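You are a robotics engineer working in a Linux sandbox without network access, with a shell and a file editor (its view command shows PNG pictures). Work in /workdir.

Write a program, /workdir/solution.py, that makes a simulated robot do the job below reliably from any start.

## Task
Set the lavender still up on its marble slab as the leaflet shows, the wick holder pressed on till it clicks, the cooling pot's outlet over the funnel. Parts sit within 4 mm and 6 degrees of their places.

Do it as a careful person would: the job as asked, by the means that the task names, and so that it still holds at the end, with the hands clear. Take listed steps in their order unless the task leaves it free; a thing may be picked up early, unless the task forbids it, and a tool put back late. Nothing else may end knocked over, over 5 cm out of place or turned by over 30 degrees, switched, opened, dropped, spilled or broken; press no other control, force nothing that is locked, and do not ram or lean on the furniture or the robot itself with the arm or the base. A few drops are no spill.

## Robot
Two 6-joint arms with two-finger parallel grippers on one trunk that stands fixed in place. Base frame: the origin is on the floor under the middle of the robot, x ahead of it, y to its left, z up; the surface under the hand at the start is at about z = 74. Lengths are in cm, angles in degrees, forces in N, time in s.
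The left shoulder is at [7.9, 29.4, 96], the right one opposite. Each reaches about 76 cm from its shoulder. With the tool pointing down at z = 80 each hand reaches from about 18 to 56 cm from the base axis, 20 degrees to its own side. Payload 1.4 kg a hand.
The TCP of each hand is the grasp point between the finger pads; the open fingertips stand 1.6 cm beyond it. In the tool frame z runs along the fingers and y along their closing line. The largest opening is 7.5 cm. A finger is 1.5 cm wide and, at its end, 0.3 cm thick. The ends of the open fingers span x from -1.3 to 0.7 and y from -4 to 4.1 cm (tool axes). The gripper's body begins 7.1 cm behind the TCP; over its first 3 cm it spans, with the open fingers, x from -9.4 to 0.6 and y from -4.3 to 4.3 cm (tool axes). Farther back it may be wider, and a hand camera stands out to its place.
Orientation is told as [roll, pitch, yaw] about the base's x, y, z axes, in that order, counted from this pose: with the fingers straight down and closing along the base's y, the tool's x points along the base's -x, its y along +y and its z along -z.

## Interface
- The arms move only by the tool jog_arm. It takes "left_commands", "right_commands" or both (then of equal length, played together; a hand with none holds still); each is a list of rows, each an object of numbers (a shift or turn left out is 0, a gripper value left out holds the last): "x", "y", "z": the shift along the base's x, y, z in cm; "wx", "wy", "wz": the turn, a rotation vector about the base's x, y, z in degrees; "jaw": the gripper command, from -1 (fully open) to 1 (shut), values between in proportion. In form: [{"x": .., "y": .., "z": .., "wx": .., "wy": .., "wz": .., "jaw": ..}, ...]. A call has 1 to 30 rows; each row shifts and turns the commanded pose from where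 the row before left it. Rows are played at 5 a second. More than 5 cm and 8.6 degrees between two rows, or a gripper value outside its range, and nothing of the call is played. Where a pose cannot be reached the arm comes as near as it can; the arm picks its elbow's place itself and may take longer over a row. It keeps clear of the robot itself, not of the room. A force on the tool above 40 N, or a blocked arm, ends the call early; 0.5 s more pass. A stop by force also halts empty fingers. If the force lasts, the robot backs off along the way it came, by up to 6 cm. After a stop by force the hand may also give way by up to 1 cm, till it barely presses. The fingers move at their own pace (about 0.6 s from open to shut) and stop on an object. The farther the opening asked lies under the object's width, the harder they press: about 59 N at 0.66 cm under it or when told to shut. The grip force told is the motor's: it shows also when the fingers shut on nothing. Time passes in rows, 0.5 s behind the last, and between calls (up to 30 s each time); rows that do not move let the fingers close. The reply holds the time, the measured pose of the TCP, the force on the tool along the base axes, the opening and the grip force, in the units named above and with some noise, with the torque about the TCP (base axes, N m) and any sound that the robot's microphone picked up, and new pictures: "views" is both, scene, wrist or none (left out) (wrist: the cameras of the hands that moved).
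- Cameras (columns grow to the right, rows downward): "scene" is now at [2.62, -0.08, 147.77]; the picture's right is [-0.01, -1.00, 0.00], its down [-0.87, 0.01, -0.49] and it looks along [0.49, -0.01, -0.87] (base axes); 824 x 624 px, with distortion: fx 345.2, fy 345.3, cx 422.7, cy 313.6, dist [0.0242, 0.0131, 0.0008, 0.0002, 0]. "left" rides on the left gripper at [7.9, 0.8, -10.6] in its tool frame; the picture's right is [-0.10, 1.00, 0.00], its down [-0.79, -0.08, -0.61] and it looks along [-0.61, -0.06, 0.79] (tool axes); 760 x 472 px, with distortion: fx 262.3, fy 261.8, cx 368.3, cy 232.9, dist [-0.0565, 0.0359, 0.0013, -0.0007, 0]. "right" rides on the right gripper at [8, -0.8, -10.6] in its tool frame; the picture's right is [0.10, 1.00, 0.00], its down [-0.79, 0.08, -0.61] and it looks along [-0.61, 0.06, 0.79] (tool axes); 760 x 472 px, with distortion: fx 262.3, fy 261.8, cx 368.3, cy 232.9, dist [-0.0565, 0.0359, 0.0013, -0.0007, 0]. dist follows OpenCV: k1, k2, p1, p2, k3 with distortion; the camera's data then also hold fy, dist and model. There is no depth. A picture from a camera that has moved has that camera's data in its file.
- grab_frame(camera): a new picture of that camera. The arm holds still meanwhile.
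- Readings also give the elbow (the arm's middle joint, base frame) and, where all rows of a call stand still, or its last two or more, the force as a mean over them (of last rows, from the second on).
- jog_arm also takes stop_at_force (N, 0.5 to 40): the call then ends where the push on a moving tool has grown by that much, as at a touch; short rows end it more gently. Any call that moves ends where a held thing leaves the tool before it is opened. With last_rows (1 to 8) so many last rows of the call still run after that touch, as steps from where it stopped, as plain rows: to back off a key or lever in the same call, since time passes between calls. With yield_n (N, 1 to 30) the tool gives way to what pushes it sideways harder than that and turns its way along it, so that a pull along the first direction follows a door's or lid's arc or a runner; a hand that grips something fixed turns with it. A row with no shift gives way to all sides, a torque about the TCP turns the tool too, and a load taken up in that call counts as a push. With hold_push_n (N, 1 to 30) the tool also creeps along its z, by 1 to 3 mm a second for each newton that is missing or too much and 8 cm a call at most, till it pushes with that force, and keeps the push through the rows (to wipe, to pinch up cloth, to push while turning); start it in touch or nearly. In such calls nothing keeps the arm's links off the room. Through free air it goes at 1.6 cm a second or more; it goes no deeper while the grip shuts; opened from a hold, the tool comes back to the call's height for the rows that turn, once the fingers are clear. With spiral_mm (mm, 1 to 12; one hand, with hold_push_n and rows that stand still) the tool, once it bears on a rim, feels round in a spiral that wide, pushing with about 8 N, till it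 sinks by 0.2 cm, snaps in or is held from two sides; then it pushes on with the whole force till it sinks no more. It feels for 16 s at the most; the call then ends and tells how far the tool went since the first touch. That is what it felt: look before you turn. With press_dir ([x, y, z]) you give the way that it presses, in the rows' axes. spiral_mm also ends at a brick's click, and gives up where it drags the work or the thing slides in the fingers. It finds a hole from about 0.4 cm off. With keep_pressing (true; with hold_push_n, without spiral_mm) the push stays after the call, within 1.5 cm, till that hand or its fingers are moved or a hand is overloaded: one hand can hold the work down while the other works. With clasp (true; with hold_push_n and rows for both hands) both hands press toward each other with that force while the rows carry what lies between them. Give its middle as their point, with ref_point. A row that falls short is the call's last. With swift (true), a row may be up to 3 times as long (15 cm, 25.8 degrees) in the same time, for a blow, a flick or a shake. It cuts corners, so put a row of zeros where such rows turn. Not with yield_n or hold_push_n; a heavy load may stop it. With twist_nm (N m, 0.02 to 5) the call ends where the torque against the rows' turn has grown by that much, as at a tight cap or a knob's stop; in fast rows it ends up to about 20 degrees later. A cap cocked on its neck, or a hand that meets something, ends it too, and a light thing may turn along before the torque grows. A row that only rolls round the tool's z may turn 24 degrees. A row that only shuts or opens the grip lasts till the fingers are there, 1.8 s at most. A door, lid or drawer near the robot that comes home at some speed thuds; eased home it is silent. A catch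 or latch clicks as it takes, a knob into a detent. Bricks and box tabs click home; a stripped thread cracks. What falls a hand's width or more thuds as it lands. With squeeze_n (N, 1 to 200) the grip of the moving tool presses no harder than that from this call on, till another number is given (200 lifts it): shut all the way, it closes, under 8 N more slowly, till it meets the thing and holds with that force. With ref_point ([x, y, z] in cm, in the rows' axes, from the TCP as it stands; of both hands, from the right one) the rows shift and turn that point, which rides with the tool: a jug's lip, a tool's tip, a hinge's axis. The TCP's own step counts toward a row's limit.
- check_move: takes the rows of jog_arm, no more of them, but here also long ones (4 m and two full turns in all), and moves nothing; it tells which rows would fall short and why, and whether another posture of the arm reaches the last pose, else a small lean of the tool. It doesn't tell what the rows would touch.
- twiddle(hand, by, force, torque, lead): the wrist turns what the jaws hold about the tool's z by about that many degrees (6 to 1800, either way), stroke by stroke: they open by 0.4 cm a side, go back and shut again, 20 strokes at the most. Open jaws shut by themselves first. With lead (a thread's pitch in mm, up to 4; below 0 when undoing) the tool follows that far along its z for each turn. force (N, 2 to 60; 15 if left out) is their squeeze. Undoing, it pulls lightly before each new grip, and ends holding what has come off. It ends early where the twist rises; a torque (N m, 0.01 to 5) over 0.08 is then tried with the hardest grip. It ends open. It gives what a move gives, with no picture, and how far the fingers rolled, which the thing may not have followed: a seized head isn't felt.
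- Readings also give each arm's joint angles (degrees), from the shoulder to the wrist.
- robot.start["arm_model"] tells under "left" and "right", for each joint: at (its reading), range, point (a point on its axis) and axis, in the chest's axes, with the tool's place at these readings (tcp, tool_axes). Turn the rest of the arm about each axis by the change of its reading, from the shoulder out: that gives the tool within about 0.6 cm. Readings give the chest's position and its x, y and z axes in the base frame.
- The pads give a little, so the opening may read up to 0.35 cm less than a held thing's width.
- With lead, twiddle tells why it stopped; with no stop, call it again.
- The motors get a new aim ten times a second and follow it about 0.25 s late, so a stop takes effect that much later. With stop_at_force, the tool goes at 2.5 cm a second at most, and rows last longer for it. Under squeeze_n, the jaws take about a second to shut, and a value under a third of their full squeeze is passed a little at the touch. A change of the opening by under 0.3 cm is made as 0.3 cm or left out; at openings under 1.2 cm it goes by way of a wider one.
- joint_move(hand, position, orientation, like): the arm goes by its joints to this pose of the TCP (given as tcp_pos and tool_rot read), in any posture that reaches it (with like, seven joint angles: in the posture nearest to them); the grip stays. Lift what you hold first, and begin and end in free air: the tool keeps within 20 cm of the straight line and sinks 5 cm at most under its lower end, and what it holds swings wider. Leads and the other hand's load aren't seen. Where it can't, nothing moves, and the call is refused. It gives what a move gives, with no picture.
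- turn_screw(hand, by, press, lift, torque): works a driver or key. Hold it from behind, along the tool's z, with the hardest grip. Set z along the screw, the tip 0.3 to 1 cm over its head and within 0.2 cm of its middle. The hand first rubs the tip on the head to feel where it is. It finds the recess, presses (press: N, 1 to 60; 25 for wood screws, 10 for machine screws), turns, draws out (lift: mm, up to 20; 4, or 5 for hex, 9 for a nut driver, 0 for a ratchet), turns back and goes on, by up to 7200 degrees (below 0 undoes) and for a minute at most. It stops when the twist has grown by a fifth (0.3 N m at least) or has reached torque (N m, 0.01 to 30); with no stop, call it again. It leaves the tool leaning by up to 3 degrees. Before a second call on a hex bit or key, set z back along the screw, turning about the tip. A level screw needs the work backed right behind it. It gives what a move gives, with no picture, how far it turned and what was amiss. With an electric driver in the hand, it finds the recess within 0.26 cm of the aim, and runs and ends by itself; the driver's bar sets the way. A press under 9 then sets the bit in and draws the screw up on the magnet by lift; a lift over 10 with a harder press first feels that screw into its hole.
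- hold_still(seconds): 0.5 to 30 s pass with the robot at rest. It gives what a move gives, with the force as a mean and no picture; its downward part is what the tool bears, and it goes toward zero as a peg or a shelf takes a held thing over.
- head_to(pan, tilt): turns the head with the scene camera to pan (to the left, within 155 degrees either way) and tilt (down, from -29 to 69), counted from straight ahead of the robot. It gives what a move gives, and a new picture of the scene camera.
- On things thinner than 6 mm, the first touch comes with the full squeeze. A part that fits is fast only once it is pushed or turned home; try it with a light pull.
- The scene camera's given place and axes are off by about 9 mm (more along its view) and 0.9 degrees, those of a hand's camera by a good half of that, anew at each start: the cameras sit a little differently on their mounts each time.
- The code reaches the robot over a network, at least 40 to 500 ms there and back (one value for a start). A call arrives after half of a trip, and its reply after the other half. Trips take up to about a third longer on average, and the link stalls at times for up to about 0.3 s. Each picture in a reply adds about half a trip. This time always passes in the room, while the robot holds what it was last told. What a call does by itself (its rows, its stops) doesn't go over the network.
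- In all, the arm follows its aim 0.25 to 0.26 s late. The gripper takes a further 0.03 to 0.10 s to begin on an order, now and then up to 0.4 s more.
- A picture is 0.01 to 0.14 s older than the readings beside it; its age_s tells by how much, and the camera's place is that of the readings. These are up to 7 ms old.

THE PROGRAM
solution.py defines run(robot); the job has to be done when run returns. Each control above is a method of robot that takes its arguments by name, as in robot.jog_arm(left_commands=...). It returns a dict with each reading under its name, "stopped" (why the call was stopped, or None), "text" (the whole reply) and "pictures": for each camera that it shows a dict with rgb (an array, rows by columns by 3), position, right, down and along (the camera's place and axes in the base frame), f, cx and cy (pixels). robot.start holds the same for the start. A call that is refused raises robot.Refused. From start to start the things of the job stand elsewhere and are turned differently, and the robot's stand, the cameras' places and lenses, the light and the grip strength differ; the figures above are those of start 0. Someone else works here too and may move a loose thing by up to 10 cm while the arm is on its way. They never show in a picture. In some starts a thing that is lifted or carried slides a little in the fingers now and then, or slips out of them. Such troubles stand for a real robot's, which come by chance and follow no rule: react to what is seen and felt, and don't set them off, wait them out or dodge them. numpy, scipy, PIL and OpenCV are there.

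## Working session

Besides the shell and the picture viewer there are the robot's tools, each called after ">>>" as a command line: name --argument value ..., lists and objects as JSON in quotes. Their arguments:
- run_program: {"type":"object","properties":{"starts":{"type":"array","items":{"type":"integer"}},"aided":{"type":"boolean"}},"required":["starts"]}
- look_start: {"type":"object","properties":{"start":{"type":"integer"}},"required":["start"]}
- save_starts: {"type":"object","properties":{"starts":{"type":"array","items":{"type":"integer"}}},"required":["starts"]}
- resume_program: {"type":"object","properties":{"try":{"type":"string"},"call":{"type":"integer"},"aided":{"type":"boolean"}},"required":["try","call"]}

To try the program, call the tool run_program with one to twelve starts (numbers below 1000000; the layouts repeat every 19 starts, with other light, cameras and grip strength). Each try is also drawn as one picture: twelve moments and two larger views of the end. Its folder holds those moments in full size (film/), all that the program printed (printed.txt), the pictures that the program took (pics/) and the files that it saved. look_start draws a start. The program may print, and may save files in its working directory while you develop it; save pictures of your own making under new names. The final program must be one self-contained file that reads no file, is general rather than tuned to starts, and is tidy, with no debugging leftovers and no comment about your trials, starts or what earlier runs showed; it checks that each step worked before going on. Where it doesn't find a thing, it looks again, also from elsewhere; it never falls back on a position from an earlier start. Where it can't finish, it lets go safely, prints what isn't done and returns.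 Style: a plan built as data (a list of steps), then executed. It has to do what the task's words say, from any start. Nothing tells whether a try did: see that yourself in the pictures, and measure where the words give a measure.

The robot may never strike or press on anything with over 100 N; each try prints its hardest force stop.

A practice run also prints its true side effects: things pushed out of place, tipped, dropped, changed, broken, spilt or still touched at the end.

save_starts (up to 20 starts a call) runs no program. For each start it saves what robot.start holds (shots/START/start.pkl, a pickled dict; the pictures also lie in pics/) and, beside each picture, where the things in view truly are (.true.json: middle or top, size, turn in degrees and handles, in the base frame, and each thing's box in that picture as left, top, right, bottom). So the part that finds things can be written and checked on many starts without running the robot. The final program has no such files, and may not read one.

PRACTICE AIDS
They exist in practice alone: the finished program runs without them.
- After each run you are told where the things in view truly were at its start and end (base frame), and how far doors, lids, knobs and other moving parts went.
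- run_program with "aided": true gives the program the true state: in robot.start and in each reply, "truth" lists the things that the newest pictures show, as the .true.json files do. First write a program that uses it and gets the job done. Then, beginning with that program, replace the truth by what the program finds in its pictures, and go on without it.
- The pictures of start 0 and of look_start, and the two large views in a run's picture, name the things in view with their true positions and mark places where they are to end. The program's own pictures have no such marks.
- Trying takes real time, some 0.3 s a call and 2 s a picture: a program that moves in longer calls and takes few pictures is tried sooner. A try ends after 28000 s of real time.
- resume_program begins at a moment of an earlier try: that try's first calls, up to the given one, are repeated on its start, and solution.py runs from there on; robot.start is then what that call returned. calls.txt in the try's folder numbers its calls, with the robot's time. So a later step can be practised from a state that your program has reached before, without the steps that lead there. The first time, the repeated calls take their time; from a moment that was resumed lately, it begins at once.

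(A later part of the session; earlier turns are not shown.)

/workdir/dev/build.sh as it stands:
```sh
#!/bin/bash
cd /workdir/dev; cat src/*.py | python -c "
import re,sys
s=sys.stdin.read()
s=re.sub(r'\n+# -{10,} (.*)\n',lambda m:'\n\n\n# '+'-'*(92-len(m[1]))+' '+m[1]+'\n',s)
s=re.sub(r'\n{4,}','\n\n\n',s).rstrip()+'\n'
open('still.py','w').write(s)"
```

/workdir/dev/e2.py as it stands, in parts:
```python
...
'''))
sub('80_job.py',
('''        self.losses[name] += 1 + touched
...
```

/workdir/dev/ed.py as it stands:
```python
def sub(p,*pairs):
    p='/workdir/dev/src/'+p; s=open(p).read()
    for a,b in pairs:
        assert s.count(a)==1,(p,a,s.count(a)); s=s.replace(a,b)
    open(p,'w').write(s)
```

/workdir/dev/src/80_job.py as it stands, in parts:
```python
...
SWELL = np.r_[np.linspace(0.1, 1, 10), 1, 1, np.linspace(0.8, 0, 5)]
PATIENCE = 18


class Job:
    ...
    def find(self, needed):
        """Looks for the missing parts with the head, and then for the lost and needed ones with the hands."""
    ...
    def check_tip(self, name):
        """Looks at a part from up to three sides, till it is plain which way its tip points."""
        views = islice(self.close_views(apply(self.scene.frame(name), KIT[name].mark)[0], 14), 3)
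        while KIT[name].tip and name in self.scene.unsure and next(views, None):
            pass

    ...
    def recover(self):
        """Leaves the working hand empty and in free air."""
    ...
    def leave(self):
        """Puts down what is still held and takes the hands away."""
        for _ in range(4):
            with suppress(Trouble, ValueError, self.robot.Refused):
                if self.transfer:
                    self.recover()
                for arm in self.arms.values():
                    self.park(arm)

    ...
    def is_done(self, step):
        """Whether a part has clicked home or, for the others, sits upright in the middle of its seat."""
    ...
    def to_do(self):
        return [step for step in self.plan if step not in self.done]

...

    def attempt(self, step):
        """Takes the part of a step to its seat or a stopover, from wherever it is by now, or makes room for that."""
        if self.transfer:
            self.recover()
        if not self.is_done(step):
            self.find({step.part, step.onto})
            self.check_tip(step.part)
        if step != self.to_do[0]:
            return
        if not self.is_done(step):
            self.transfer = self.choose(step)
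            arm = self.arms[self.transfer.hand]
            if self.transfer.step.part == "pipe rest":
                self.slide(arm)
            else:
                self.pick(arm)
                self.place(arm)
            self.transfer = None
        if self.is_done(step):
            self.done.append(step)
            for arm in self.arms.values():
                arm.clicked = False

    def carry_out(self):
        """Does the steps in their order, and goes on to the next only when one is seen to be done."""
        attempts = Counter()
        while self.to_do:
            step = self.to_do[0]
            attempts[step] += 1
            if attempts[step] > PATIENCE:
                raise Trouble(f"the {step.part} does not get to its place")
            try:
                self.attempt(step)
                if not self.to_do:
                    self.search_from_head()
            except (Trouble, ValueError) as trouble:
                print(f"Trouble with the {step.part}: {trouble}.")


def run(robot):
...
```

View /workdir/pics/a.png

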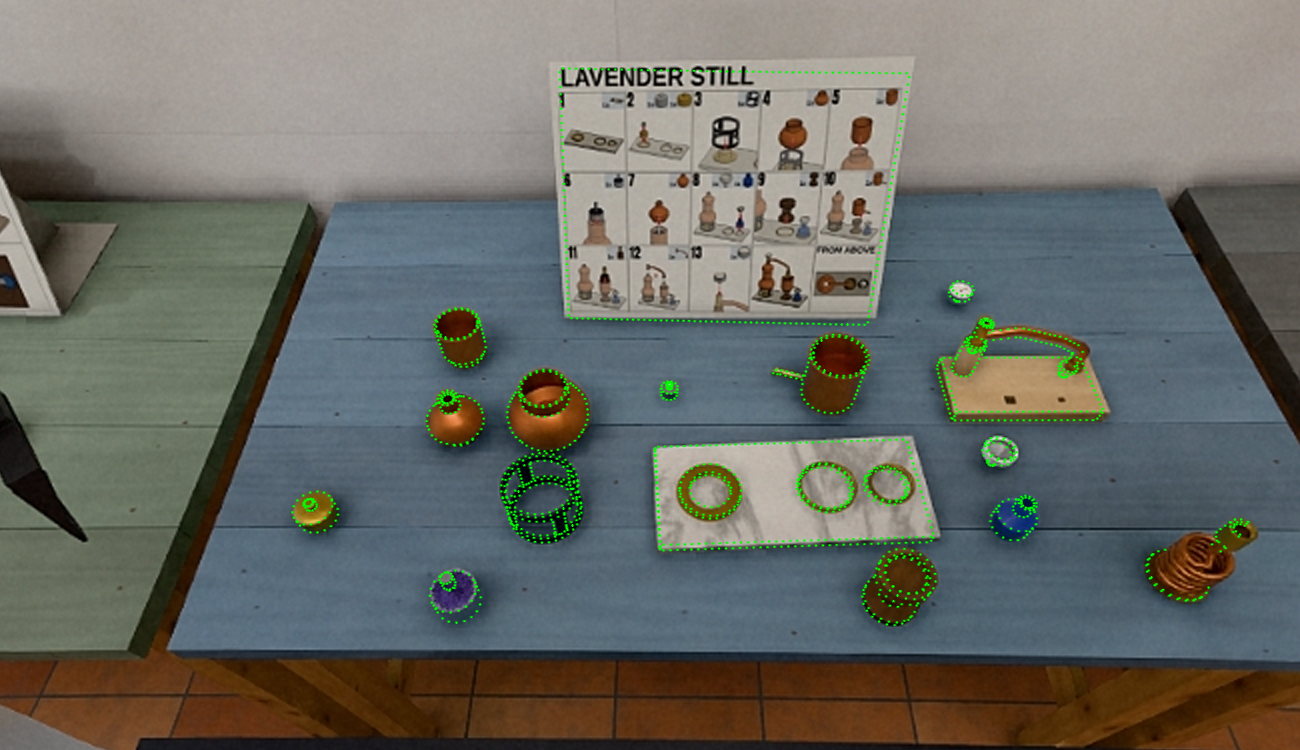

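```bash
cd /workdir/dev; export OMP_NUM_THREADS=1 OPENBLAS_NUM_THREADS=1; python - <<'E'
from ed import sub
sub('80_job.py',
('''PATIENCE = 18
''','''# How often a step is tried, and how often it may meet with the same trouble.
ATTEMPTS, REPEATS = 18, 4
'''),
('''        attempts = Counter()
        while self.to_do:
            step = self.to_do[0]
            attempts[step] += 1
            if attempts[step] > PATIENCE:
''','''        attempts, troubles = Counter(), defaultdict(Counter)
        while self.to_do:
            step = self.to_do[0]
            attempts[step] += 1
            if attempts[step] > ATTEMPTS or max(troubles[step].values(), default=0) > REPEATS:
'''),
('''                print(f"Trouble with the {step.part}: {trouble}.")
''','''                print(f"Trouble with the {step.part}: {trouble}.")
                troubles[step][str(trouble)] += 1
'''),
('''        """Puts down what is still held and takes the hands away."""
        for _ in range(4):
            with suppress(Trouble, ValueError, self.robot.Refused):
                if self.transfer:
                    self.recover()
''','''        """Puts down what is still held, slides the pipe rest back if it was moved, and takes the hands away."""
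        for step in [step for step in self.to_do if step.part == "pipe rest"]:
            with suppress(Trouble, ValueError, self.robot.Refused):
                self.advance(step)
        for _ in range(4):
            with suppress(Trouble, ValueError, self.robot.Refused):
                if self.transfer:
                    self.recover()
'''))
E
grep -n "import" src/10_geometry.py; sed -n 1,40p src/10_geometry.py; cat fake.py
```

```text
10:from collections import Counter
11:from contextlib import suppress
12:from copy import deepcopy
13:from dataclasses import dataclass, replace
14:from functools import cache, cached_property
15:from itertools import chain, islice, product
17:import cv2
18:import numpy as np
19:from numpy.lib.stride_tricks import sliding_window_view
20:from scipy.linalg import block_diag
21:from scipy.ndimage import gaussian_filter1d, map_coordinates
22:from scipy.optimize import linear_sum_assignment
23:from scipy.sparse.csgraph import dijkstra
24:from scipy.spatial.transform import Rotation
"""Sets the lavender still up on its marble slab, step by step as the leaflet shows.

The head camera finds the parts by colour and outline. The hand cameras then fit the edges of
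the parts' shapes; a Kalman filter turns these fits into the poses of the parts and into the
errors of the arms and cameras. Every part is gripped, carried along a checked route, lined up
with its seat by sight, set down and looked at again before the next one is begun.

Lengths are in cm. Poses are 4 x 4 matrices, joint angles are in degrees.
"""
from collections import Counter
from contextlib import suppress
from copy import deepcopy
from dataclasses import dataclass, replace
from functools import cache, cached_property
from itertools import chain, islice, product

import cv2
import numpy as np
from numpy.lib.stride_tricks import sliding_window_view
from scipy.linalg import block_diag
from scipy.ndimage import gaussian_filter1d, map_coordinates
from scipy.optimize import linear_sum_assignment
from scipy.sparse.csgraph import dijkstra
from scipy.spatial.transform import Rotation

TABLE = 74.0
UP = np.array([0.0, 0.0, 1.0])
LEVEL = np.array([1.0, 1.0, 0.0])


class Trouble(Exception):
    """An action did not work; the step may be tried again."""


# ------------------------------------------------------------------------------ rigid motions

def norm(v):
    return np.sqrt(np.sum(np.square(v), axis=-1))


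"""offline stand-in: friction model, mocked vision"""
from feas import *
import feas, time, traceback
PIC={k:{a:b for a,b in p.items()} for k,p in pickle.load(open('../shots/0/start.pkl','rb'))['pictures'].items()}
class Fake:
    class Refused(Exception): pass
    def __init__(s,seed):
        s.rng=r=np.random.default_rng(seed); s.W=frames(L[seed%19]); st=pickle.load(open(f'../shots/{seed%19}/start.pkl','rb'))
        s.q={h:np.delete(st[h+'_joint angles'],2) for h in SIDES}; s.cmd={h:LINKAGES[h].tool(s.q[h]) for h in SIDES}; s.off={h:np.clip(r.normal(0,1.8,6),-4,4) for h in SIDES}
        s.mount={h:nudged(MOUNTS[h],r.normal(0,[.3]*3+[.003]*3)) for h in SIDES}; s.w={h:7.5 for h in SIDES}; s.held={h:None for h in SIDES}; s.t=0; s.pics=0; s.calls=0; s.low=(9,''); s.notes=[]; s.drops=list(r.choice([p.part for p in PLAN],int(os.environ.get('DROPS',0)),replace=False))+os.environ.get('DROP','').split(',')
        s.head=View(PIC['scene']).eye; s.true_head=nudged(s.head,r.normal(0,[.5]*3+[.008]*3)); s.start=s.reply(SIDES)
    def tool(s,h): return LINKAGES[h].tool(s.q[h]+s.off[h])
    def reply(s,cams=()):
        s.calls+=1; s.t+=.7; R={'stopped':None,'text':'','time':s.t,'pictures':{}}
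        for h in SIDES:
            T=LINKAGES[h].tool(s.q[h]); R[h+'_tcp_pos']=T[:3,3].round(2); R[h+'_tool_rot']=Rotation.from_matrix(T[:3,:3]@POINTING_DOWN).as_euler('xyz',degrees=True).round(1); R[h+'_gripper_width']=s.w[h]
            if s.held[h]: s.W[s.held[h][0]]=s.tool(h)@s.held[h][1]
        for c in cams: s.pics+=1; R['pictures'][c]=dict(PIC[c],true=(s.true_head if c=='scene' else s.tool(c)@s.mount[c],dict(s.W),None if c=='scene' else s.tool(c)))
        return R
    def head_to(s,pan,tilt): return s.reply(['scene'])
    def hold_still(s,seconds): return s.reply()
    def joint_move(s,hand,position,orientation,like):
        s.cmd[hand]=pose(position,Rotation.from_euler('xyz',orientation,degrees=True).as_matrix()@POINTING_DOWN); return s.reply()
    def jog_arm(s,left_commands=None,right_commands=None,views=None,hold_push_n=None,**k):
        h='left' if left_commands else 'right'; rows=left_commands or right_commands; assert 1<=len(rows)<=30; lk=LINKAGES[h]; M=lk.weight_moments(s.q[h]); jit=s.rng.normal(0,JITTER); path=[]
        for r in rows:
            m=np.array([r.get(a,0) for a in ROW_KEYS]); assert norm(m[:3])<=5 and norm(m[3:])<=8.6; s.cmd[h]=nudged(s.cmd[h],m*np.repeat([1,np.pi/180],3)); c=lk.solve(s.cmd[h]); M=lk.weight_moments(c); c=c-SAG_PER_MOMENT*M; band=FRICTION_LAG+LAG_PER_MOMENT*abs(M)+jit; s.t+=.2
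            if s.held[h] and np.isfinite(c).all(): c=c-KIT[s.held[h][0]].weight*np.degrees(lk.jacobian(c,apply(s.tool(h)@s.held[h][1],KIT[s.held[h][0]].middle)[0])[2])/100/STIFFNESS
            assert np.isfinite(c).all()
            s.q[h]=np.clip(s.q[h],c-band,c+band); path.append(s.q[h]+s.off[h])
            if 'jaw' in r: s.jaw(h,(1-r['jaw'])*3.75)
            if s.held[h] and s.held[h][0] in s.drops and (s.tool(h)@s.held[h][1])[2,3]>s.W[s.held[h][0]][2,3]+3:
                n=s.held[h][0]; s.drops.remove(n); s.held[h]=None; s.w[h]=0; s.cmd={a:LINKAGES[a].tool(s.q[a]) for a in SIDES}
                if n=='pipe' or s.rng.random()<float(os.environ.get('FALL',.8)):
                    for k in range(500):
                        F=standing(np.r_[apply(s.W[n],KIT[n].mark)[0,:2]+s.rng.normal(0,1.5+k/25,2),74],s.rng.uniform(0,360))@KIT[n].resting(*KIT[n].lying[s.rng.integers(len(KIT[n].lying))])
                        if all(KIT[m].distance(local(G,apply(F,KIT[n].skin))).min()>0 for m,G in s.W.items() if m!=n): s.W[n]=F; break
                R=s.reply(); R['stopped']='left the tool'; return R
        hd=s.held[h]; sc=S.Scene(); room=Room(sc,h,[(KIT[n],F) for n,F in s.W.items() if not(hd and n==hd[0])],s.w[h],other_posture=s.q[OTHER[h]]); g=room.gaps(np.array(path))[1]
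        if g.min()<s.low[0]: s.low=(round(g.min(),2),np.unravel_index(g.argmin(),g.shape)[1].item(),s.now)
        if hold_push_n and hd: s.q[h]=lk.solve(raised(s.tool(h),s.W['burner'][2,3]+2.4-(s.tool(h)@hd[1])[2,3]))-s.off[h]; R=s.reply([h] if views else ()); R['text']='sound: a click'; return R
        return s.reply([h] if views else ())
    def jaw(s,h,w):
        T=s.tool(h); s.t+=.5
        if w<.1 and not s.held[h]:
            for n,F in s.W.items():
                for g in KIT[n].grips:
                    p=local(F,apply(T,PAD+[0,-g.beside,0]))[0]
                    if norm(p[:2])<.6 and abs(p[2]-g.tips-1.1)<.9:
                        rel=np.linalg.inv(T)@F; rel[1,3]-=local(T,apply(F,np.array([0,0,p[2]])))[0,1]+g.beside; s.held[h]=(n,rel); s.w[h]=g.width-.1; return
        if s.held[h]:
            if w<s.w[h]: return
            n=s.held[h][0]; F=T@s.held[h][1]; s.held[h]=None; z=74; e=None
            for st in PLAN+[PIPE_AT_REST]:
                a=apply(s.W[st.onto],np.array(st.seat))[0]
                if st.part==n and norm(a-F[:3,3])<1.5: z=a[2]; e=F[:3,3]-a
            if e is None or norm(e[:2])>.2 or abs(e[2])>.3: s.notes.append(f'{n}:{e if e is None else e.round(2)}')
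            s.W[n]=standing((*F[:2,3],z),heading(F[:3,0])) if lean(F)<20 else raised(F,74-apply(F,KIT[n].skin)[:,2].min())
        s.w[h]=w
    now=''
class MockView(View):
    def __init__(s,p):
        s.true=p.get('true'); s.rgb=p['rgb']; s.dist=np.array(p['dist'],float); s.focal=np.array([p['f'],p['fy']]); s.centre=np.array([p['cx'],p['cy']])
        s.eye=pose(p['position'],Rotation.from_matrix(np.array([p['right'],p['down'],p['along']]).T).as_matrix()); s.tones=np.ones((472,760,1),np.float32); s.free=np.pad(np.ones(np.subtract(s.rgb.shape[:2],6),np.uint8),3)
def mock_fit(view,part,expected,spread,others=()):
    eye,W,tool=view.true; F=tool if part is Fingers else W[next(n for n in KIT if KIT[n] is part)]; F=view.eye@np.linalg.inv(eye)@F
    if part is not Fingers and not part.period: F=F@standing((0,0,0),heading(local(F,expected[:3,1][None]+F[:3,3])[0])-90)
    o=Outline(view,part,expected,others)
    if not o.enough: return None
    J=o.drawn(expected)[2]; info=(J.T*o.weights*.5)@J; K=np.linalg.inv(spread+np.diag(np.repeat([.02,.002],3)**2)); z=motion_between(expected,F)
    d=np.linalg.solve(info+K,info@z+J.T@(np.sqrt(o.weights*.5)*np.random.normal(0,.7,len(J)))); su=d@K@d
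    return Fit(nudged(expected,d),info,K@d,.55 if su<40 else .1,su,o)
def mock_survey(view,names,known):
    eye,W,_=view.true; out={}
    for n in names:
        F=W[n]
        if lean(F)>10 or F[2,3]>74.8: continue
        m=apply(F,KIT[n].mark); p=view.pixels(apply(view.eye@np.linalg.inv(eye),m)); out[n]=pose(view.meeting(p,m[0,2])[0]-m[0])@F
    return out
def seen_at(view,n):
    eye,W,_=view.true; return view.eye@np.linalg.inv(eye)@W[n]
def mock_novelty(view,earlier,name,spots,moved):
    m=apply(view.true[1][name],KIT[name].mark)[0]; return np.exp(-norm((spots-m)[:,:2])**2/8)*np.random.choice([0,.6])
def mock_recognise(views,name,spots,things,hunches):
    if not views: return 0,None
    F=seen_at(views[-1],name)
    return (1.0,nudged(F,np.random.normal(0,[.15]*3+[.02]*3))) if norm(apply(F,KIT[name].mark)[0,:2]-spots[:,:2]).min()<.8 else (.3,F)
S.novelty=mock_novelty; S.recognise=mock_recognise; S.inner_spots=lambda v,t:np.array(list(product(np.arange(28,82,.7),np.arange(-48,48,.7),[TABLE])))
def mock_push(a,posture,forces,point): a.bear(-forces[-1],point); a.clicked|=max(forces)>10
S.Arm.push=mock_push
S.View=MockView; S.fit=mock_fit; S.survey=mock_survey; S.fin_scores=lambda v,n,f,o:np.eye(KIT[n].period//2)[0]*.3; S.Scene.presence=lambda s,n,f:f.quality
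def one(seed):
    R=Fake(seed); t0=time.time(); out=[]; nt=S.next_transfer
    def spy(scene,step,*a,**k):
        R.now=step.part; t=nt(scene,step,*a,**k); t and out.append(f'{step.part[:2]}{"" if t.step==step else "_" if t.step.lie else "*"}{t.hand[0]}{np.degrees(np.arccos(-t.tool[2,2])):.0f}'+(f'({t.cost:.0f})' if t.cost>3.5 else '')); return t
    cl=S.clearing
    def spy2(scene,name,*a):
        t0=time.time(); t=cl(scene,name,*a); out.append(f'<{t.step.part} {np.round(t.step.seat[:2])} {t.hand[0]} {t.cost:.1f} {time.time()-t0:.0f}s>' if t else f'<- {time.time()-t0:.0f}s>'); return t
    S.clearing=spy2; skip=int(os.environ.get('SKIP',0)); gk=S.Job.get_to_know
    for st in PLAN[:skip]:
        G=R.W[st.onto]@pose(st.seat); G[:3,:3]=R.W['slab'][:3,:3]; R.W[st.part]=G
    def gk2(job):
        gk(job); sc=job.scene
        for st in PLAN[:skip]:
            sc.lose(st.part); sc.add(st.part,sc.frame('slab')@np.linalg.inv(R.W['slab'])@R.W[st.part],spreads(.3,.5)); sc.unsure.pop(st.part,None); job.done.append(st)
    def gk3(job): gk2(job); R.low=(9,"")
    S.Job.get_to_know=gk3
    S.next_transfer=spy; S.print=lambda *a:out.append('['+' '.join(map(str,a))+']')
    place=S.Job.place; sd=S.Job.set_down; sheds=list(R.rng.choice([p.part for p in PLAN],int(os.environ.get('SHEDS',0)),replace=False))
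    def place2(job,arm):
        if job.held(arm) in sheds: sheds.remove(job.held(arm)); job.carry(arm); raise Trouble('practice')
        place(job,arm)
    S.Job.place=place2; S.Job.set_down=S.Job.shed if sheds else sd
    try: S.run(R)
    except Exception: out.append(traceback.format_exc())
    S.clearing=cl; S.Job.get_to_know=gk; S.next_transfer=nt; S.Job.place=place; S.Job.set_down=sd
    return f'{seed} '+' '.join(out)+f' | sim {R.t:.0f} calls {R.calls} pics {R.pics} cpu {time.time()-t0:.0f} low {R.low} {R.notes}'
if __name__=='__main__':
    with Pool(2) as p:
        for r in p.imap(one,[int(a) for a in sys.argv[1:]]): print(r,flush=True)
```

```bash
cd /workdir/dev; export OMP_NUM_THREADS=1 OPENBLAS_NUM_THREADS=1; python - <<'E'
from ed import sub
sub('10_geometry.py',('from collections import Counter\n','from collections import Counter, defaultdict\n'))
sub('80_job.py',
('''        for step in [step for step in self.to_do if step.part == "pipe rest"]:
            with suppress(Trouble, ValueError, self.robot.Refused):
                self.advance(step)
        for _ in range(4):
            with suppress(Trouble, ValueError, self.robot.Refused):
                if self.transfer:
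                    self.recover()
''','''        ways_back = [step for step in self.to_do if step.part == "pipe rest"]
        for _ in range(4):
            with suppress(Trouble, ValueError, self.robot.Refused):
                if self.transfer:
                    self.recover()
                if ways_back:
                    self.advance(ways_back.pop())
'''),
('''    def attempt(self, step):
        """Takes the part of a step to its seat or a stopover, from wherever it is by now, or makes room for that."""
        if self.transfer:
            self.recover()
        if not self.is_done(step):
            self.find({step.part, step.onto})
            self.check_tip(step.part)
        if step != self.to_do[0]:
            return
        if not self.is_done(step):
''','''    def advance(self, step):
        """Takes the part of a step to its seat or a stopover, or makes room for that; notes when the step is done."""
        if not self.is_done(step):
'''),
('''    def carry_out(self):
''','''    def attempt(self, step):
        """Frees the hands, finds what a step needs and, unless an earlier step has come undone, works on it."""
        if self.transfer:
            self.recover()
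        if not self.is_done(step):
            self.find({step.part, step.onto})
            self.check_tip(step.part)
        if step == self.to_do[0]:
            self.advance(step)

    def carry_out(self):
'''))
E
./build.sh; time SKIP=12 python fake.py 10 29 48 67 86 105 124 143 2>&1 | cut -c1-700
```

```text
10 pir47 thr60(14) <pipe rest [ 52. -43.] r 1.9 3s> thr58(8) <- 0s> pir42 [The still is set up.] | sim 153 calls 77 pics 32 cpu 39 low (np.float64(-0.32), 39, 'pipe') ['pipe rest:None', 'pipe rest:None']
29 pir47 <pipe rest [ 53. -44.] r 1.9 3s> thr58(8) <- 1s> pir47 [The still is set up.] | sim 151 calls 75 pics 32 cpu 23 low (np.float64(0.02), 39, 'pipe') ['pipe rest:None', 'pipe rest:None']
48 pir47 thr60(11) <pipe rest [ 52. -43.] r 1.8 2s> thr56(8) pir42 [The still is set up.] | sim 155 calls 78 pics 32 cpu 38 low (np.float64(0.07), 39, 'pipe') ['pipe rest:None', 'pipe rest:None']
67 pir47 thr60(11) <pipe rest [ 52. -43.] r 1.8 3s> thr56(7) pir35 [The still is set up.] | sim 151 calls 75 pics 32 cpu 37 low (np.float64(0.19), 39, 'pipe') ['pipe rest:None', 'pipe rest:None']
86 pir47 thr60(12) <pipe rest [ 52. -43.] r 1.8 3s> thr56(8) pir42 [The still is set up.] | sim 153 calls 77 pics 32 cpu 44 low (np.float64(-0.15), 39, 'pipe') ['pipe:[-0.09 -0.27 -0.06]', 'pipe rest:None', 'pipe rest:None']
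105 pir47 thr60(12) <pipe rest [ 52. -43.] r 1.9 3s> thr58(8) pir42 [The still is set up.] | sim 150 calls 74 pics 32 cpu 45 low (np.float64(0.05), 39, 'pipe') ['pipe rest:None', 'pipe rest:None']
124 pir47 thr60(12) <pipe rest [ 52. -42.] r 1.8 3s> thr56(7) pir42 [The still is set up.] | sim 150 calls 74 pics 32 cpu 46 low (np.float64(0.2), 39, 'pipe') ['pipe rest:None', 'pipe rest:None']
143 pir47 thr60(11) <pipe rest [ 52. -43.] r 1.8 3s> thr56(7) pir35 [The still is set up.] | sim 153 calls 77 pics 32 cpu 38 low (np.float64(-0.05), 39, 'pipe') ['pipe rest:None', 'thermometer:[-0.18 -0.18 -0.03]', 'pipe rest:None']
real	2m39.487s
user	5m0.977s
sys	0m3.370s
```

```bash
cd /workdir/dev; cp -r src src_v12; sed -i 's/^CAP=520/CAP=480/' logger.py; cat ../solution.py; awk 'length>120' still.py | wc -l
```

```text
import sys; sys.path.insert(0,'/workdir/dev')
from logger import run
0
```

>>> run_program --starts '[104,105,106,107,108,109,110,111,112,113,114]' --aided true

```text
start 104: the program ran to its end; ended at 753 s after 288 calls; force stops 0; side effects: none; picture: runs/044_start104/film.png
truly, at the start (base frame, cm): marble slab middle [46.0, -7.9, 75.0], turned -162.0 degrees; spirit burner middle [27.5, 14.7, 75.6], turned -65.0 degrees; iron trivet middle [42.1, 40.2, 76.9], turned 176.0 degrees; copper boiler middle [56.1, 16.8, 77.7], turned -1.0 degrees; copper column middle [35.0, 28.8, 76.8], turned -4.0 degrees; lavender sieve middle [44.9, 16.4, 77.0], turned 95.0 degrees; onion dome middle [65.9, 32.5, 77.3], turned -171.0 degrees; scent flask middle [41.4, -32.6, 76.5], turned 14.0 degrees; little funnel middle [31.8, -33.4, 75.4], turned -158.0 degrees; walnut pedestal middle [31.2, -24.8, 77.5], turned -4.0 degrees; cooling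 pot middle [38.0, -46.0, 77.7], turned -7.0 degrees; cooling coil middle [66.0, -34.4, 79.2], turned -52.0 degrees; swan neck pipe middle [55.4, -36.1, 79.4], turned -90.0 degrees; still thermometer middle [51.6, -54.2, 75.1], turned -154.0 degrees; wick holder middle [34.9, 10.4, 74.9], turned -30.0 degrees; pipe holder middle [52.9, -36.1, 77.2], turned -90.0 degrees
truly, at the end (base frame, cm): marble slab middle [46.0, -7.9, 75.0], turned -162.0 degrees; spirit burner middle [54.9, -4.9, 77.0], turned -106.0 degrees; iron trivet middle [54.7, -4.9, 78.3], turned -162.0 degrees; copper boiler middle [54.8, -5.0, 84.1], turned -16.0 degrees; copper column middle [54.8, -5.0, 89.4], turned -97.0 degrees; onion dome middle [54.9, -5.0, 94.6], turned 146.0 degrees; scent flask middle [35.1, -11.5, 77.9], turned -24.0 degrees; little funnel middle [35.2, -11.4, 80.6], turned 165.0 degrees; walnut pedestal middle [42.1, -9.2, 78.9], turned 103.0 degrees; cooling pot middle [40.2, -9.8, 85.5], turned -161.0 degrees; cooling coil middle [42.1, -9.1, 87.9], turned 0.0 degrees; swan neck pipe middle [48.4, -7.1, 96.7], turned -161.0 degrees; still thermometer middle [54.7, -5.0, 101.5], turned -112.0 degrees; pipe holder middle [52.9, -36.1, 77.2], turned -90.0 degrees
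[288] The still is set up.
calls 288 sim 752.5 real 2962

start 105: the program ran to its end; ended at 864 s after 343 calls; force stops 0; side effects: none; picture: runs/044_start105/film.png
truly, at the start (base frame, cm): marble slab middle [46.1, -13.7, 75.0], turned -87.0 degrees; spirit burner middle [43.3, 40.5, 75.6], turned -68.0 degrees; iron trivet middle [44.1, 14.3, 76.9], turned 82.0 degrees; copper boiler middle [56.3, 14.7, 77.7], turned -88.0 degrees; copper column middle [67.9, 27.1, 76.8], turned 163.0 degrees; lavender sieve middle [33.0, 22.7, 77.0], turned 168.0 degrees; onion dome middle [55.5, 26.1, 77.3], turned 91.0 degrees; scent flask middle [42.3, -37.6, 76.5], turned -73.0 degrees; little funnel middle [50.5, -37.7, 75.4], turned -24.0 degrees; walnut pedestal middle [33.2, -23.1, 77.5], turned -175.0 degrees; cooling pot middle [61.5, -18.0, 77.7], turned 68.0 degrees; cooling coil middle [36.3, -53.1, 79.2], turned -56.0 degrees; swan neck pipe middle [63.5, -43.0, 79.4], turned -90.0 degrees; still thermometer middle [76.6, -38.8, 75.1], turned 100.0 degrees; wick holder middle [61.1, 0.0, 74.9], turned -10.0 degrees; pipe holder middle [61.0, -43.0, 77.2], turned -90.0 degrees
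truly, at the end (base frame, cm): marble slab middle [46.1, -13.7, 75.0], turned -87.0 degrees; spirit burner middle [45.6, -4.5, 77.0], turned 175.0 degrees; iron trivet middle [45.5, -4.4, 78.3], turned 93.0 degrees; copper boiler middle [45.6, -4.4, 84.1], turned -119.0 degrees; copper column middle [45.5, -4.4, 89.4], turned 143.0 degrees; onion dome middle [45.5, -4.4, 94.6], turned 25.0 degrees; scent flask middle [46.7, -25.1, 77.9], turned -44.0 degrees; little funnel middle [46.7, -25.0, 80.6], turned 45.0 degrees; walnut pedestal middle [46.3, -17.9, 78.9], turned -87.0 degrees; cooling pot middle [46.4, -19.9, 85.5], turned -84.0 degrees; cooling coil middle [46.3, -17.9, 87.9], turned 47.0 degrees; swan neck pipe middle [45.9, -11.1, 96.7], turned -87.0 degrees; still thermometer middle [45.7, -4.3, 101.5], turned 131.0 degrees; wick holder middle [45.6, -4.5, 78.7], turned -45.0 degrees; pipe holder middle [60.1, -42.9, 77.2], turned -91.0 degrees
[284] Trouble with the thermometer: the thermometer is not where it should be.
[290] Trouble with the thermometer: the thermometer is not where it should be.
[343] The still is set up.
calls 343 sim 864.1 real 3208

start 106: the program ran to its end; ended at 640 s after 276 calls; force stops 0; side effects: none; picture: runs/044_start106/film.png
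truly, at the start (base frame, cm): marble slab middle [43.3, -5.6, 75.0], turned -153.0 degrees; spirit burner middle [32.7, 40.2, 75.6], turned -168.0 degrees; iron trivet middle [35.7, 20.6, 76.9], turned 104.0 degrees; copper boiler middle [56.5, 16.2, 77.7], turned -95.0 degrees; copper column middle [33.6, 30.2, 76.8], turned -180.0 degrees; lavender sieve middle [54.0, 41.8, 77.0], turned -129.0 degrees; onion dome middle [64.8, 37.9, 77.3], turned -109.0 degrees; scent flask middle [45.3, -23.2, 76.5], turned -17.0 degrees; little funnel middle [46.5, -49.3, 75.4], turned -87.0 degrees; walnut pedestal middle [31.3, -46.5, 77.5], turned 103.0 degrees; cooling pot middle [44.5, -33.6, 77.7], turned -91.0 degrees; cooling coil middle [67.8, -43.0, 79.2], turned -179.0 degrees; swan neck pipe middle [58.2, -37.3, 79.4], turned -86.0 degrees; still thermometer middle [35.3, -30.0, 75.1], turned -38.0 degrees; wick holder middle [58.8, 29.1, 74.9], turned -154.0 degrees; pipe holder middle [55.7, -37.5, 77.2], turned -86.0 degrees
truly, at the end (base frame, cm): marble slab middle [43.3, -5.6, 75.0], turned -153.0 degrees; spirit burner middle [51.7, -1.4, 77.0], turned -154.0 degrees; iron trivet middle [51.5, -1.2, 78.3], turned 27.0 degrees; copper boiler middle [51.4, -1.3, 84.1], turned -106.0 degrees; copper column middle [51.5, -1.3, 89.4], turned 80.0 degrees; onion dome middle [51.5, -1.3, 94.6], turned -147.0 degrees; scent flask middle [33.2, -10.9, 77.9], turned -81.0 degrees; little funnel middle [33.2, -10.9, 80.6], turned -85.0 degrees; walnut pedestal middle [39.5, -7.5, 78.9], turned 178.0 degrees; cooling pot middle [37.8, -8.5, 85.5], turned -153.0 degrees; cooling coil middle [39.6, -7.6, 87.9], turned -94.0 degrees; swan neck pipe middle [45.5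, -4.5, 96.7], turned -152.0 degrees; still thermometer middle [51.4, -1.3, 101.5], turned -73.0 degrees; wick holder middle [51.7, -1.4, 78.7], turned 179.0 degrees; pipe holder middle [55.6, -37.1, 77.2], turned -90.0 degrees
[276] The still is set up.
calls 276 sim 640.0 real 2502

start 107: the program ran to its end; ended at 676 s after 290 calls; force stops 0; side effects: none; picture: runs/044_start107/film.png
truly, at the start (base frame, cm): marble slab middle [36.3, 0.5, 75.0], turned -86.0 degrees; spirit burner middle [41.3, 46.3, 75.6], turned -133.0 degrees; iron trivet middle [29.7, 28.5, 76.9], turned -107.0 degrees; copper boiler middle [42.6, 28.5, 77.7], turned 175.0 degrees; copper column middle [51.1, 4.0, 76.8], turned 87.0 degrees; lavender sieve middle [30.0, 46.3, 77.0], turned -179.0 degrees; onion dome middle [56.7, 31.7, 77.3], turned -168.0 degrees; scent flask middle [54.3, -7.7, 76.5], turned 59.0 degrees; little funnel middle [47.7, -3.3, 75.4], turned 86.0 degrees; walnut pedestal middle [26.1, -37.5, 77.5], turned 78.0 degrees; cooling pot middle [24.6, -26.9, 77.7], turned -86.0 degrees; cooling coil middle [35.9, -32.8, 79.2], turned -176.0 degrees; swan neck pipe middle [60.9, -34.5, 79.4], turned -82.0 degrees; still thermometer middle [51.8, -15.4, 75.1], turned -87.0 degrees; wick holder middle [23.8, 7.4, 74.9], turned -163.0 degrees; leaflet middle [69.8, 1.2, 87.3], turned -86.0 degrees
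truly, at the end (base frame, cm): marble slab middle [36.3, 0.5, 75.0], turned -86.0 degrees; iron trivet middle [35.5, 9.8, 78.3], turned -87.0 degrees; copper boiler middle [35.6, 9.8, 84.1], turned 100.0 degrees; copper column middle [35.7, 9.7, 89.4], turned 107.0 degrees; onion dome middle [35.6, 9.7, 94.6], turned 162.0 degrees; scent flask middle [36.9, -10.9, 77.9], turned 120.0 degrees; little funnel middle [37.0, -10.8, 80.6], turned 106.0 degrees; walnut pedestal middle [36.6, -3.8, 78.9], turned 82.0 degrees; cooling pot middle [36.6, -5.8, 85.5], turned -86.0 degrees; cooling coil middle [36.5, -3.7, 87.9], turned -66.0 degrees; swan neck pipe middle [36.0, 3.1, 96.7], turned -86.0 degrees; still thermometer middle [35.6, 9.9, 101.5], turned -102.0 degrees; pipe holder middle [58.3, -34.7, 77.2], turned -82.0 degrees
[46] Trouble with the wick holder: the wick holder is not where it should be.
[290] The still is set up.
calls 290 sim 675.8 real 2586

start 108: the program ran to its end; ended at 748 s after 296 calls; force stops 0; side effects: none; picture: runs/044_start108/film.png
truly, at the start (base frame, cm): marble slab middle [44.3, -12.5, 75.0], turned -133.0 degrees; spirit burner middle [50.3, 33.0, 75.6], turned 138.0 degrees; iron trivet middle [35.8, 21.9, 76.9], turned -46.0 degrees; copper boiler middle [50.1, 13.0, 77.7], turned -18.0 degrees; copper column middle [33.4, 38.6, 76.8], turned 156.0 degrees; lavender sieve middle [64.2, 37.2, 77.0], turned 130.0 degrees; onion dome middle [43.5, 44.6, 77.3], turned -175.0 degrees; scent flask middle [60.5, -52.4, 76.5], turned -64.0 degrees; little funnel middle [66.0, -23.7, 75.4], turned -39.0 degrees; walnut pedestal middle [38.5, -39.3, 77.5], turned 31.0 degrees; cooling pot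 middle [54.5, -38.5, 77.7], turned -108.0 degrees; cooling coil middle [39.0, -56.8, 79.2], turned 59.0 degrees; swan neck pipe middle [76.8, -40.0, 79.4], turned -86.0 degrees; still thermometer middle [52.1, -55.5, 75.1], turned 155.0 degrees; wick holder middle [57.0, 24.2, 74.9], turned -36.0 degrees
truly, at the end (base frame, cm): marble slab middle [44.4, -12.5, 75.0], turned -133.0 degrees; iron trivet middle [50.7, -5.8, 78.3], turned -133.0 degrees; copper boiler middle [50.7, -5.8, 84.1], turned -5.0 degrees; copper column middle [50.7, -5.8, 89.4], turned 169.0 degrees; onion dome middle [50.7, -5.8, 94.6], turned 76.0 degrees; scent flask middle [36.6, -20.8, 77.9], turned -88.0 degrees; little funnel middle [36.6, -20.9, 80.6], turned -95.0 degrees; walnut pedestal middle [41.4, -15.6, 78.9], turned -102.0 degrees; cooling pot middle [40.0, -17.0, 85.5], turned -134.0 degrees; cooling coil middle [41.5, -15.6, 87.9], turned 126.0 degrees; swan neck pipe middle [46.0, -10.7, 96.7], turned -133.0 degrees; still thermometer middle [50.5, -5.8, 101.5], turned -179.0 degrees
[296] The still is set up.
calls 296 sim 747.6 real 2859

start 109: the program ran to its end; ended at 741 s after 286 calls; force stops 0; side effects: none; picture: runs/044_start109/film.png
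truly, at the start (base frame, cm): marble slab middle [50.8, -14.6, 75.0], turned -88.0 degrees; spirit burner middle [37.6, 1.7, 75.6], turned 8.0 degrees; iron trivet middle [37.4, 22.1, 76.9], turned -86.0 degrees; copper boiler middle [68.0, -9.2, 77.7], turned -7.0 degrees; copper column middle [71.8, 19.2, 76.8], turned -81.0 degrees; lavender sieve middle [45.9, 7.8, 77.0], turned -143.0 degrees; onion dome middle [52.5, 31.4, 77.3], turned -157.0 degrees; scent flask middle [68.9, -29.5, 76.5], turned 40.0 degrees; little funnel middle [68.2, -23.0, 75.4], turned -94.0 degrees; walnut pedestal middle [41.6, -52.2, 77.5], turned 27.0 degrees; cooling pot middle [37.6, -22.1, 77.7], turned 95.0 degrees; cooling coil middle [51.3, -44.2, 79.2], turned -98.0 degrees; swan neck pipe middle [65.4, -44.2, 79.4], turned -102.0 degrees; still thermometer middle [50.1, -36.8, 75.1], turned -49.0 degrees; wick holder middle [49.1, 16.1, 74.9], turned -83.0 degrees; pipe holder middle [62.9, -43.7, 77.2], turned -102.0 degrees
truly, at the end (base frame, cm): marble slab middle [50.8, -14.6, 75.0], turned -88.0 degrees; spirit burner middle [50.5, -5.3, 77.0], turned -18.0 degrees; iron trivet middle [50.3, -5.2, 78.3], turned -178.0 degrees; copper boiler middle [50.4, -5.2, 84.1], turned 24.0 degrees; copper column middle [50.3, -5.2, 89.4], turned -111.0 degrees; onion dome middle [50.3, -5.2, 94.6], turned 130.0 degrees; scent flask middle [51.2, -25.9, 77.9], turned 80.0 degrees; little funnel middle [51.2, -25.9, 80.6], turned -75.0 degrees; walnut pedestal middle [50.9, -18.8, 78.9], turned 87.0 degrees; cooling pot middle [51.0, -20.7, 85.5], turned -88.0 degrees; cooling coil middle [50.9, -18.7, 87.9], turned -83.0 degrees; swan neck pipe middle [50.5, -11.9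, 96.7], turned -87.0 degrees; still thermometer middle [50.3, -5.1, 101.5], turned -53.0 degrees
[286] The still is set up.
calls 286 sim 740.8 real 2793

start 110: the program ran to its end; ended at 633 s after 275 calls; force stops 0; side effects: none; picture: runs/044_start110/film.png
truly, at the start (base frame, cm): marble slab middle [32.8, -5.7, 75.0], turned -56.0 degrees; spirit burner middle [31.1, 27.1, 75.6], turned -154.0 degrees; iron trivet middle [30.4, 16.9, 76.9], turned -91.0 degrees; copper boiler middle [43.5, 21.5, 77.7], turned 27.0 degrees; copper column middle [31.6, 49.2, 76.8], turned 119.0 degrees; lavender sieve middle [22.8, 36.2, 77.0], turned -81.0 degrees; onion dome middle [42.5, 44.3, 77.3], turned -164.0 degrees; scent flask middle [54.1, -20.5, 76.5], turned 86.0 degrees; little funnel middle [53.1, -5.4, 75.4], turned -92.0 degrees; walnut pedestal middle [31.0, -37.6, 77.5], turned 70.0 degrees; cooling pot middle [41.7, -29.8, 77.7], turned -89.0 degrees; cooling coil middle [37.1, -54.2, 79.2], turned 10.0 degrees; swan neck pipe middle [59.2, -38.1, 79.4], turned -88.0 degrees; still thermometer middle [63.8, -21.1, 75.1], turned 80.0 degrees; wick holder middle [55.2, 36.2, 74.9], turned 135.0 degrees; pipe holder middle [56.7, -38.2, 77.2], turned -88.0 degrees
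truly, at the end (base frame, cm): marble slab middle [32.8, -5.7, 75.0], turned -56.0 degrees; iron trivet middle [27.4, 2.0, 78.3], turned -56.0 degrees; copper boiler middle [27.5, 2.0, 84.1], turned -14.0 degrees; copper column middle [27.4, 1.9, 89.4], turned -36.0 degrees; onion dome middle [27.4, 1.9, 94.6], turned 176.0 degrees; scent flask middle [39.2, -15.2, 77.9], turned 159.0 degrees; little funnel middle [39.1, -15.2, 80.6], turned -45.0 degrees; walnut pedestal middle [35.2, -9.2, 78.9], turned -136.0 degrees; cooling pot middle [36.3, -10.9, 85.5], turned -56.0 degrees; cooling coil middle [35.1, -9.2, 87.9], turned 79.0 degrees; swan neck pipe middle [31.2, -3.6, 96.7], turned -55.0 degrees; still thermometer middle [27.3, 1.9, 101.5], turned 120.0 degrees; pipe holder middle [56.6, -38.1, 77.2], turned -88.0 degrees
[275] The still is set up.
calls 275 sim 632.7 real 2516

start 111: the program ran to its end; ended at 657 s after 273 calls; force stops 0; side effects: none; picture: runs/044_start111/film.png
truly, at the start (base frame, cm): marble slab middle [42.5, -15.0, 75.0], turned -90.0 degrees; spirit burner middle [46.8, 32.1, 75.6], turned -40.0 degrees; iron trivet middle [26.2, -23.2, 76.9], turned -136.0 degrees; copper boiler middle [52.9, 9.1, 77.7], turned -86.0 degrees; copper column middle [56.6, -2.1, 76.8], turned 78.0 degrees; lavender sieve middle [66.6, 19.5, 77.0], turned 87.0 degrees; onion dome middle [34.2, 26.7, 77.3], turned -64.0 degrees; scent flask middle [35.7, -53.4, 76.5], turned 116.0 degrees; little funnel middle [56.6, -32.3, 75.4], turned 114.0 degrees; walnut pedestal middle [43.7, -51.4, 77.5], turned 104.0 degrees; cooling pot middle [36.7, -39.9, 77.7], turned -56.0 degrees; cooling coil middle [42.1,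 -62.1, 79.2], turned -148.0 degrees; swan neck pipe middle [57.5, -50.1, 79.4], turned -95.0 degrees; still thermometer middle [73.4, -38.7, 75.1], turned -5.0 degrees; wick holder middle [33.0, 9.4, 74.9], turned -35.0 degrees; pipe holder middle [55.0, -49.9, 77.2], turned -95.0 degrees
truly, at the end (base frame, cm): marble slab middle [42.5, -15.0, 75.0], turned -90.0 degrees; spirit burner middle [42.5, -5.8, 77.0], turned -141.0 degrees; iron trivet middle [42.4, -5.8, 78.3], turned 91.0 degrees; copper boiler middle [42.5, -5.9, 84.1], turned -103.0 degrees; copper column middle [42.5, -5.8, 89.4], turned 57.0 degrees; onion dome middle [42.5, -5.8, 94.6], turned -171.0 degrees; scent flask middle [42.5, -26.4, 77.9], turned 140.0 degrees; little funnel middle [42.5, -26.5, 80.6], turned 69.0 degrees; walnut pedestal middle [42.4, -19.2, 78.9], turned -165.0 degrees; cooling pot middle [42.4, -21.2, 85.5], turned -91.0 degrees; cooling coil middle [42.5, -19.2, 87.9], turned -93.0 degrees; swan neck pipe middle [42.6, -12.5, 96.7], turned -90.0 degrees; still thermometer middle [42.7, -5.7, 101.5], turned 34.0 degrees; pipe holder middle [55.0, -49.9, 77.2], turned -95.0 degrees; spindle holder middle [37.5, 80.5, 76.2], turned -90.0 degrees
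[273] The still is set up.
calls 273 sim 656.7 real 2548

start 112: the program ran to its end; ended at 851 s after 346 calls; force stops 1, the hardest at 46 N; side effects: none; picture: runs/044_start112/film.png
truly, at the start (base frame, cm): marble slab middle [44.9, -10.5, 75.0], turned -87.0 degrees; spirit burner middle [51.2, 51.7, 75.6], turned -68.0 degrees; iron trivet middle [33.0, 15.8, 76.9], turned 10.0 degrees; copper boiler middle [47.6, 15.7, 77.7], turned -36.0 degrees; copper column middle [61.1, 29.3, 76.8], turned -148.0 degrees; lavender sieve middle [38.2, 38.3, 77.0], turned -139.0 degrees; onion dome middle [62.4, 14.9, 77.3], turned 153.0 degrees; scent flask middle [68.3, -21.3, 76.5], turned -96.0 degrees; little funnel middle [59.8, -7.6, 75.4], turned -141.0 degrees; walnut pedestal middle [30.3, -22.4, 77.5], turned -9.0 degrees; cooling pot middle [37.4, -43.6, 77.7], turned -101.0 degrees; cooling coil middle [48.7, -44.8, 79.2], turned -118.0 degrees; swan neck pipe middle [62.5, -37.1, 79.4], turned -91.0 degrees; still thermometer middle [44.1, -32.7, 75.1], turned 33.0 degrees; wick holder middle [73.3, 27.7, 74.9], turned -79.0 degrees; pipe holder middle [60.0, -37.1, 77.2], turned -91.0 degrees
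truly, at the end (base frame, cm): marble slab middle [44.9, -10.5, 75.0], turned -87.0 degrees; spirit burner middle [44.4, -1.3, 77.0], turned -132.0 degrees; iron trivet middle [44.3, -1.1, 78.3], turned -87.0 degrees; copper boiler middle [44.3, -1.2, 84.1], turned -42.0 degrees; copper column middle [44.3, -1.3, 89.4], turned 171.0 degrees; onion dome middle [44.3, -1.3, 94.6], turned 127.0 degrees; scent flask middle [45.6, -22.0, 77.9], turned -141.0 degrees; little funnel middle [45.6, -21.9, 80.6], turned -99.0 degrees; walnut pedestal middle [45.1, -14.7, 78.9], turned 91.0 degrees; cooling pot middle [45.2, -16.7, 85.5], turned -88.0 degrees; cooling coil middle [45.1, -14.7, 87.9], turned -55.0 degrees; swan neck pipe middle [44.7, -8.0, 96.7], turned -87.0 degrees; still thermometer middle [44.4, -1.2, 101.5], turned 16.0 degrees; wick holder middle [44.4, -1.3, 78.7], turned 174.0 degrees; pipe holder middle [59.9, -37.1, 77.2], turned -91.0 degrees
[72] Trouble with the wick holder: stopped in row 5 (left hand): the force on the tool passed its limit at 46 N (the readings are from after the stop); the commanded pose is now the measured one.
[116] Trouble with the trivet: stopped in row 6 (left hand): the held thing left the tool; the commanded pose is now the measured one.
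[346] The still is set up.
calls 346 sim 850.6 real 3206

start 113: the program ran to its end; ended at 721 s after 283 calls; force stops 0; side effects: none; picture: runs/044_start113/film.png
truly, at the start (base frame, cm): marble slab middle [48.6, -7.8, 75.0], turned -45.0 degrees; spirit burner middle [69.6, 23.7, 75.6], turned 70.0 degrees; iron trivet middle [42.4, 14.9, 76.9], turned -11.0 degrees; copper boiler middle [56.8, 19.5, 77.7], turned 29.0 degrees; copper column middle [46.3, 32.6, 76.8], turned 23.0 degrees; lavender sieve middle [36.1, 33.9, 77.0], turned -138.0 degrees; onion dome middle [38.1, 48.2, 77.3], turned -86.0 degrees; scent flask middle [30.6, -30.0, 76.5], turned -148.0 degrees; little funnel middle [49.6, -54.6, 75.4], turned 29.0 degrees; walnut pedestal middle [39.5, -31.2, 77.5], turned -97.0 degrees; cooling pot middle [49.6, -32.6, 77.7], turned -100.0 degrees; cooling coil middle [50.3, -45.2, 79.2], turned 124.0 degrees; swan neck pipe middle [64.8, -38.4, 79.4], turned -82.0 degrees; still thermometer middle [38.4, -46.0, 75.1], turned -1.0 degrees; wick holder middle [53.4, 37.9, 74.9], turned 32.0 degrees; pipe holder middle [62.3, -38.8, 77.2], turned -82.0 degrees
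truly, at the end (base frame, cm): marble slab middle [48.6, -7.8, 75.0], turned -45.0 degrees; spirit burner middle [42.0, -1.3, 77.0], turned 85.0 degrees; iron trivet middle [41.9, -1.2, 78.3], turned -45.0 degrees; copper boiler middle [41.9, -1.3, 84.1], turned -4.0 degrees; copper column middle [41.8, -1.2, 89.4], turned 11.0 degrees; onion dome middle [41.9, -1.2, 94.6], turned -94.0 degrees; scent flask middle [56.6, -15.9, 77.9], turned 155.0 degrees; little funnel middle [56.7, -15.8, 80.6], turned 51.0 degrees; walnut pedestal middle [51.6, -10.7, 78.9], turned -18.0 degrees; cooling pot middle [52.9, -12.1, 85.5], turned -47.0 degrees; cooling coil middle [51.5, -10.8, 87.9], turned -161.0 degrees; swan neck pipe middle [46.7, -6.0, 96.7], turned -45.0 degrees; still thermometer middle [42.0, -1.2, 101.5], turned -1.0 degrees; wick holder middle [42.0, -1.3, 78.7], turned 43.0 degrees
[98] Trouble with the column: stopped in row 7 (left hand): the held thing left the tool; the commanded pose is now the measured one.
[283] The still is set up.
calls 283 sim 720.4 real 2813

start 114: the program ran to its end; ended at 720 s after 265 calls; force stops 0; side effects: none; picture: runs/044_start114/film.png
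truly, at the start (base frame, cm): marble slab middle [42.3, -1.5, 75.0], turned -89.0 degrees; spirit burner middle [42.2, 45.5, 75.6], turned 84.0 degrees; iron trivet middle [46.1, 26.9, 76.9], turned 87.0 degrees; copper boiler middle [30.5, 38.3, 77.7], turned 32.0 degrees; copper column middle [34.1, 22.7, 76.8], turned 107.0 degrees; lavender sieve middle [56.4, 23.6, 77.0], turned 87.0 degrees; onion dome middle [57.9, 7.6, 77.3], turned 147.0 degrees; scent flask middle [33.2, -25.2, 76.5], turned -1.0 degrees; little funnel middle [30.2, -19.0, 75.4], turned 141.0 degrees; walnut pedestal middle [53.9, -3.6, 77.5], turned 4.0 degrees; cooling pot middle [44.4, -38.0, 77.7], turned 66.0 degrees; cooling coil middle [33.5, -42.2, 79.2], turned -99.0 degrees; swan neck pipe middle [58.8, -37.1, 79.4], turned -89.0 degrees; still thermometer middle [60.8, -22.9, 75.1], turned 95.0 degrees; wick holder middle [32.1, 12.2, 74.9], turned -21.0 degrees; pipe holder middle [56.3, -37.2, 77.2], turned -89.0 degrees
truly, at the end (base frame, cm): marble slab middle [42.3, -1.5, 75.0], turned -89.0 degrees; iron trivet middle [42.1, 7.9, 78.3], turned 91.0 degrees; copper boiler middle [42.1, 7.8, 84.1], turned -93.0 degrees; copper column middle [42.1, 7.8, 89.4], turned 19.0 degrees; onion dome middle [42.1, 7.8, 94.6], turned 156.0 degrees; scent flask middle [42.4, -13.0, 77.9], turned -97.0 degrees; little funnel middle [42.5, -13.0, 80.6], turned -129.0 degrees; walnut pedestal middle [42.3, -5.7, 78.9], turned 69.0 degrees; cooling pot middle [42.4, -7.6, 85.5], turned -88.0 degrees; cooling coil middle [42.4, -5.7, 87.9], turned -105.0 degrees; swan neck pipe middle [42.1, 1.0, 96.7], turned -89.0 degrees; still thermometer middle [42.0, 7.8, 101.5], turned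 150.0 degrees; pipe holder middle [56.2, -37.2, 77.2], turned -90.0 degrees
[265] The still is set up.
calls 265 sim 719.6 real 2771
```

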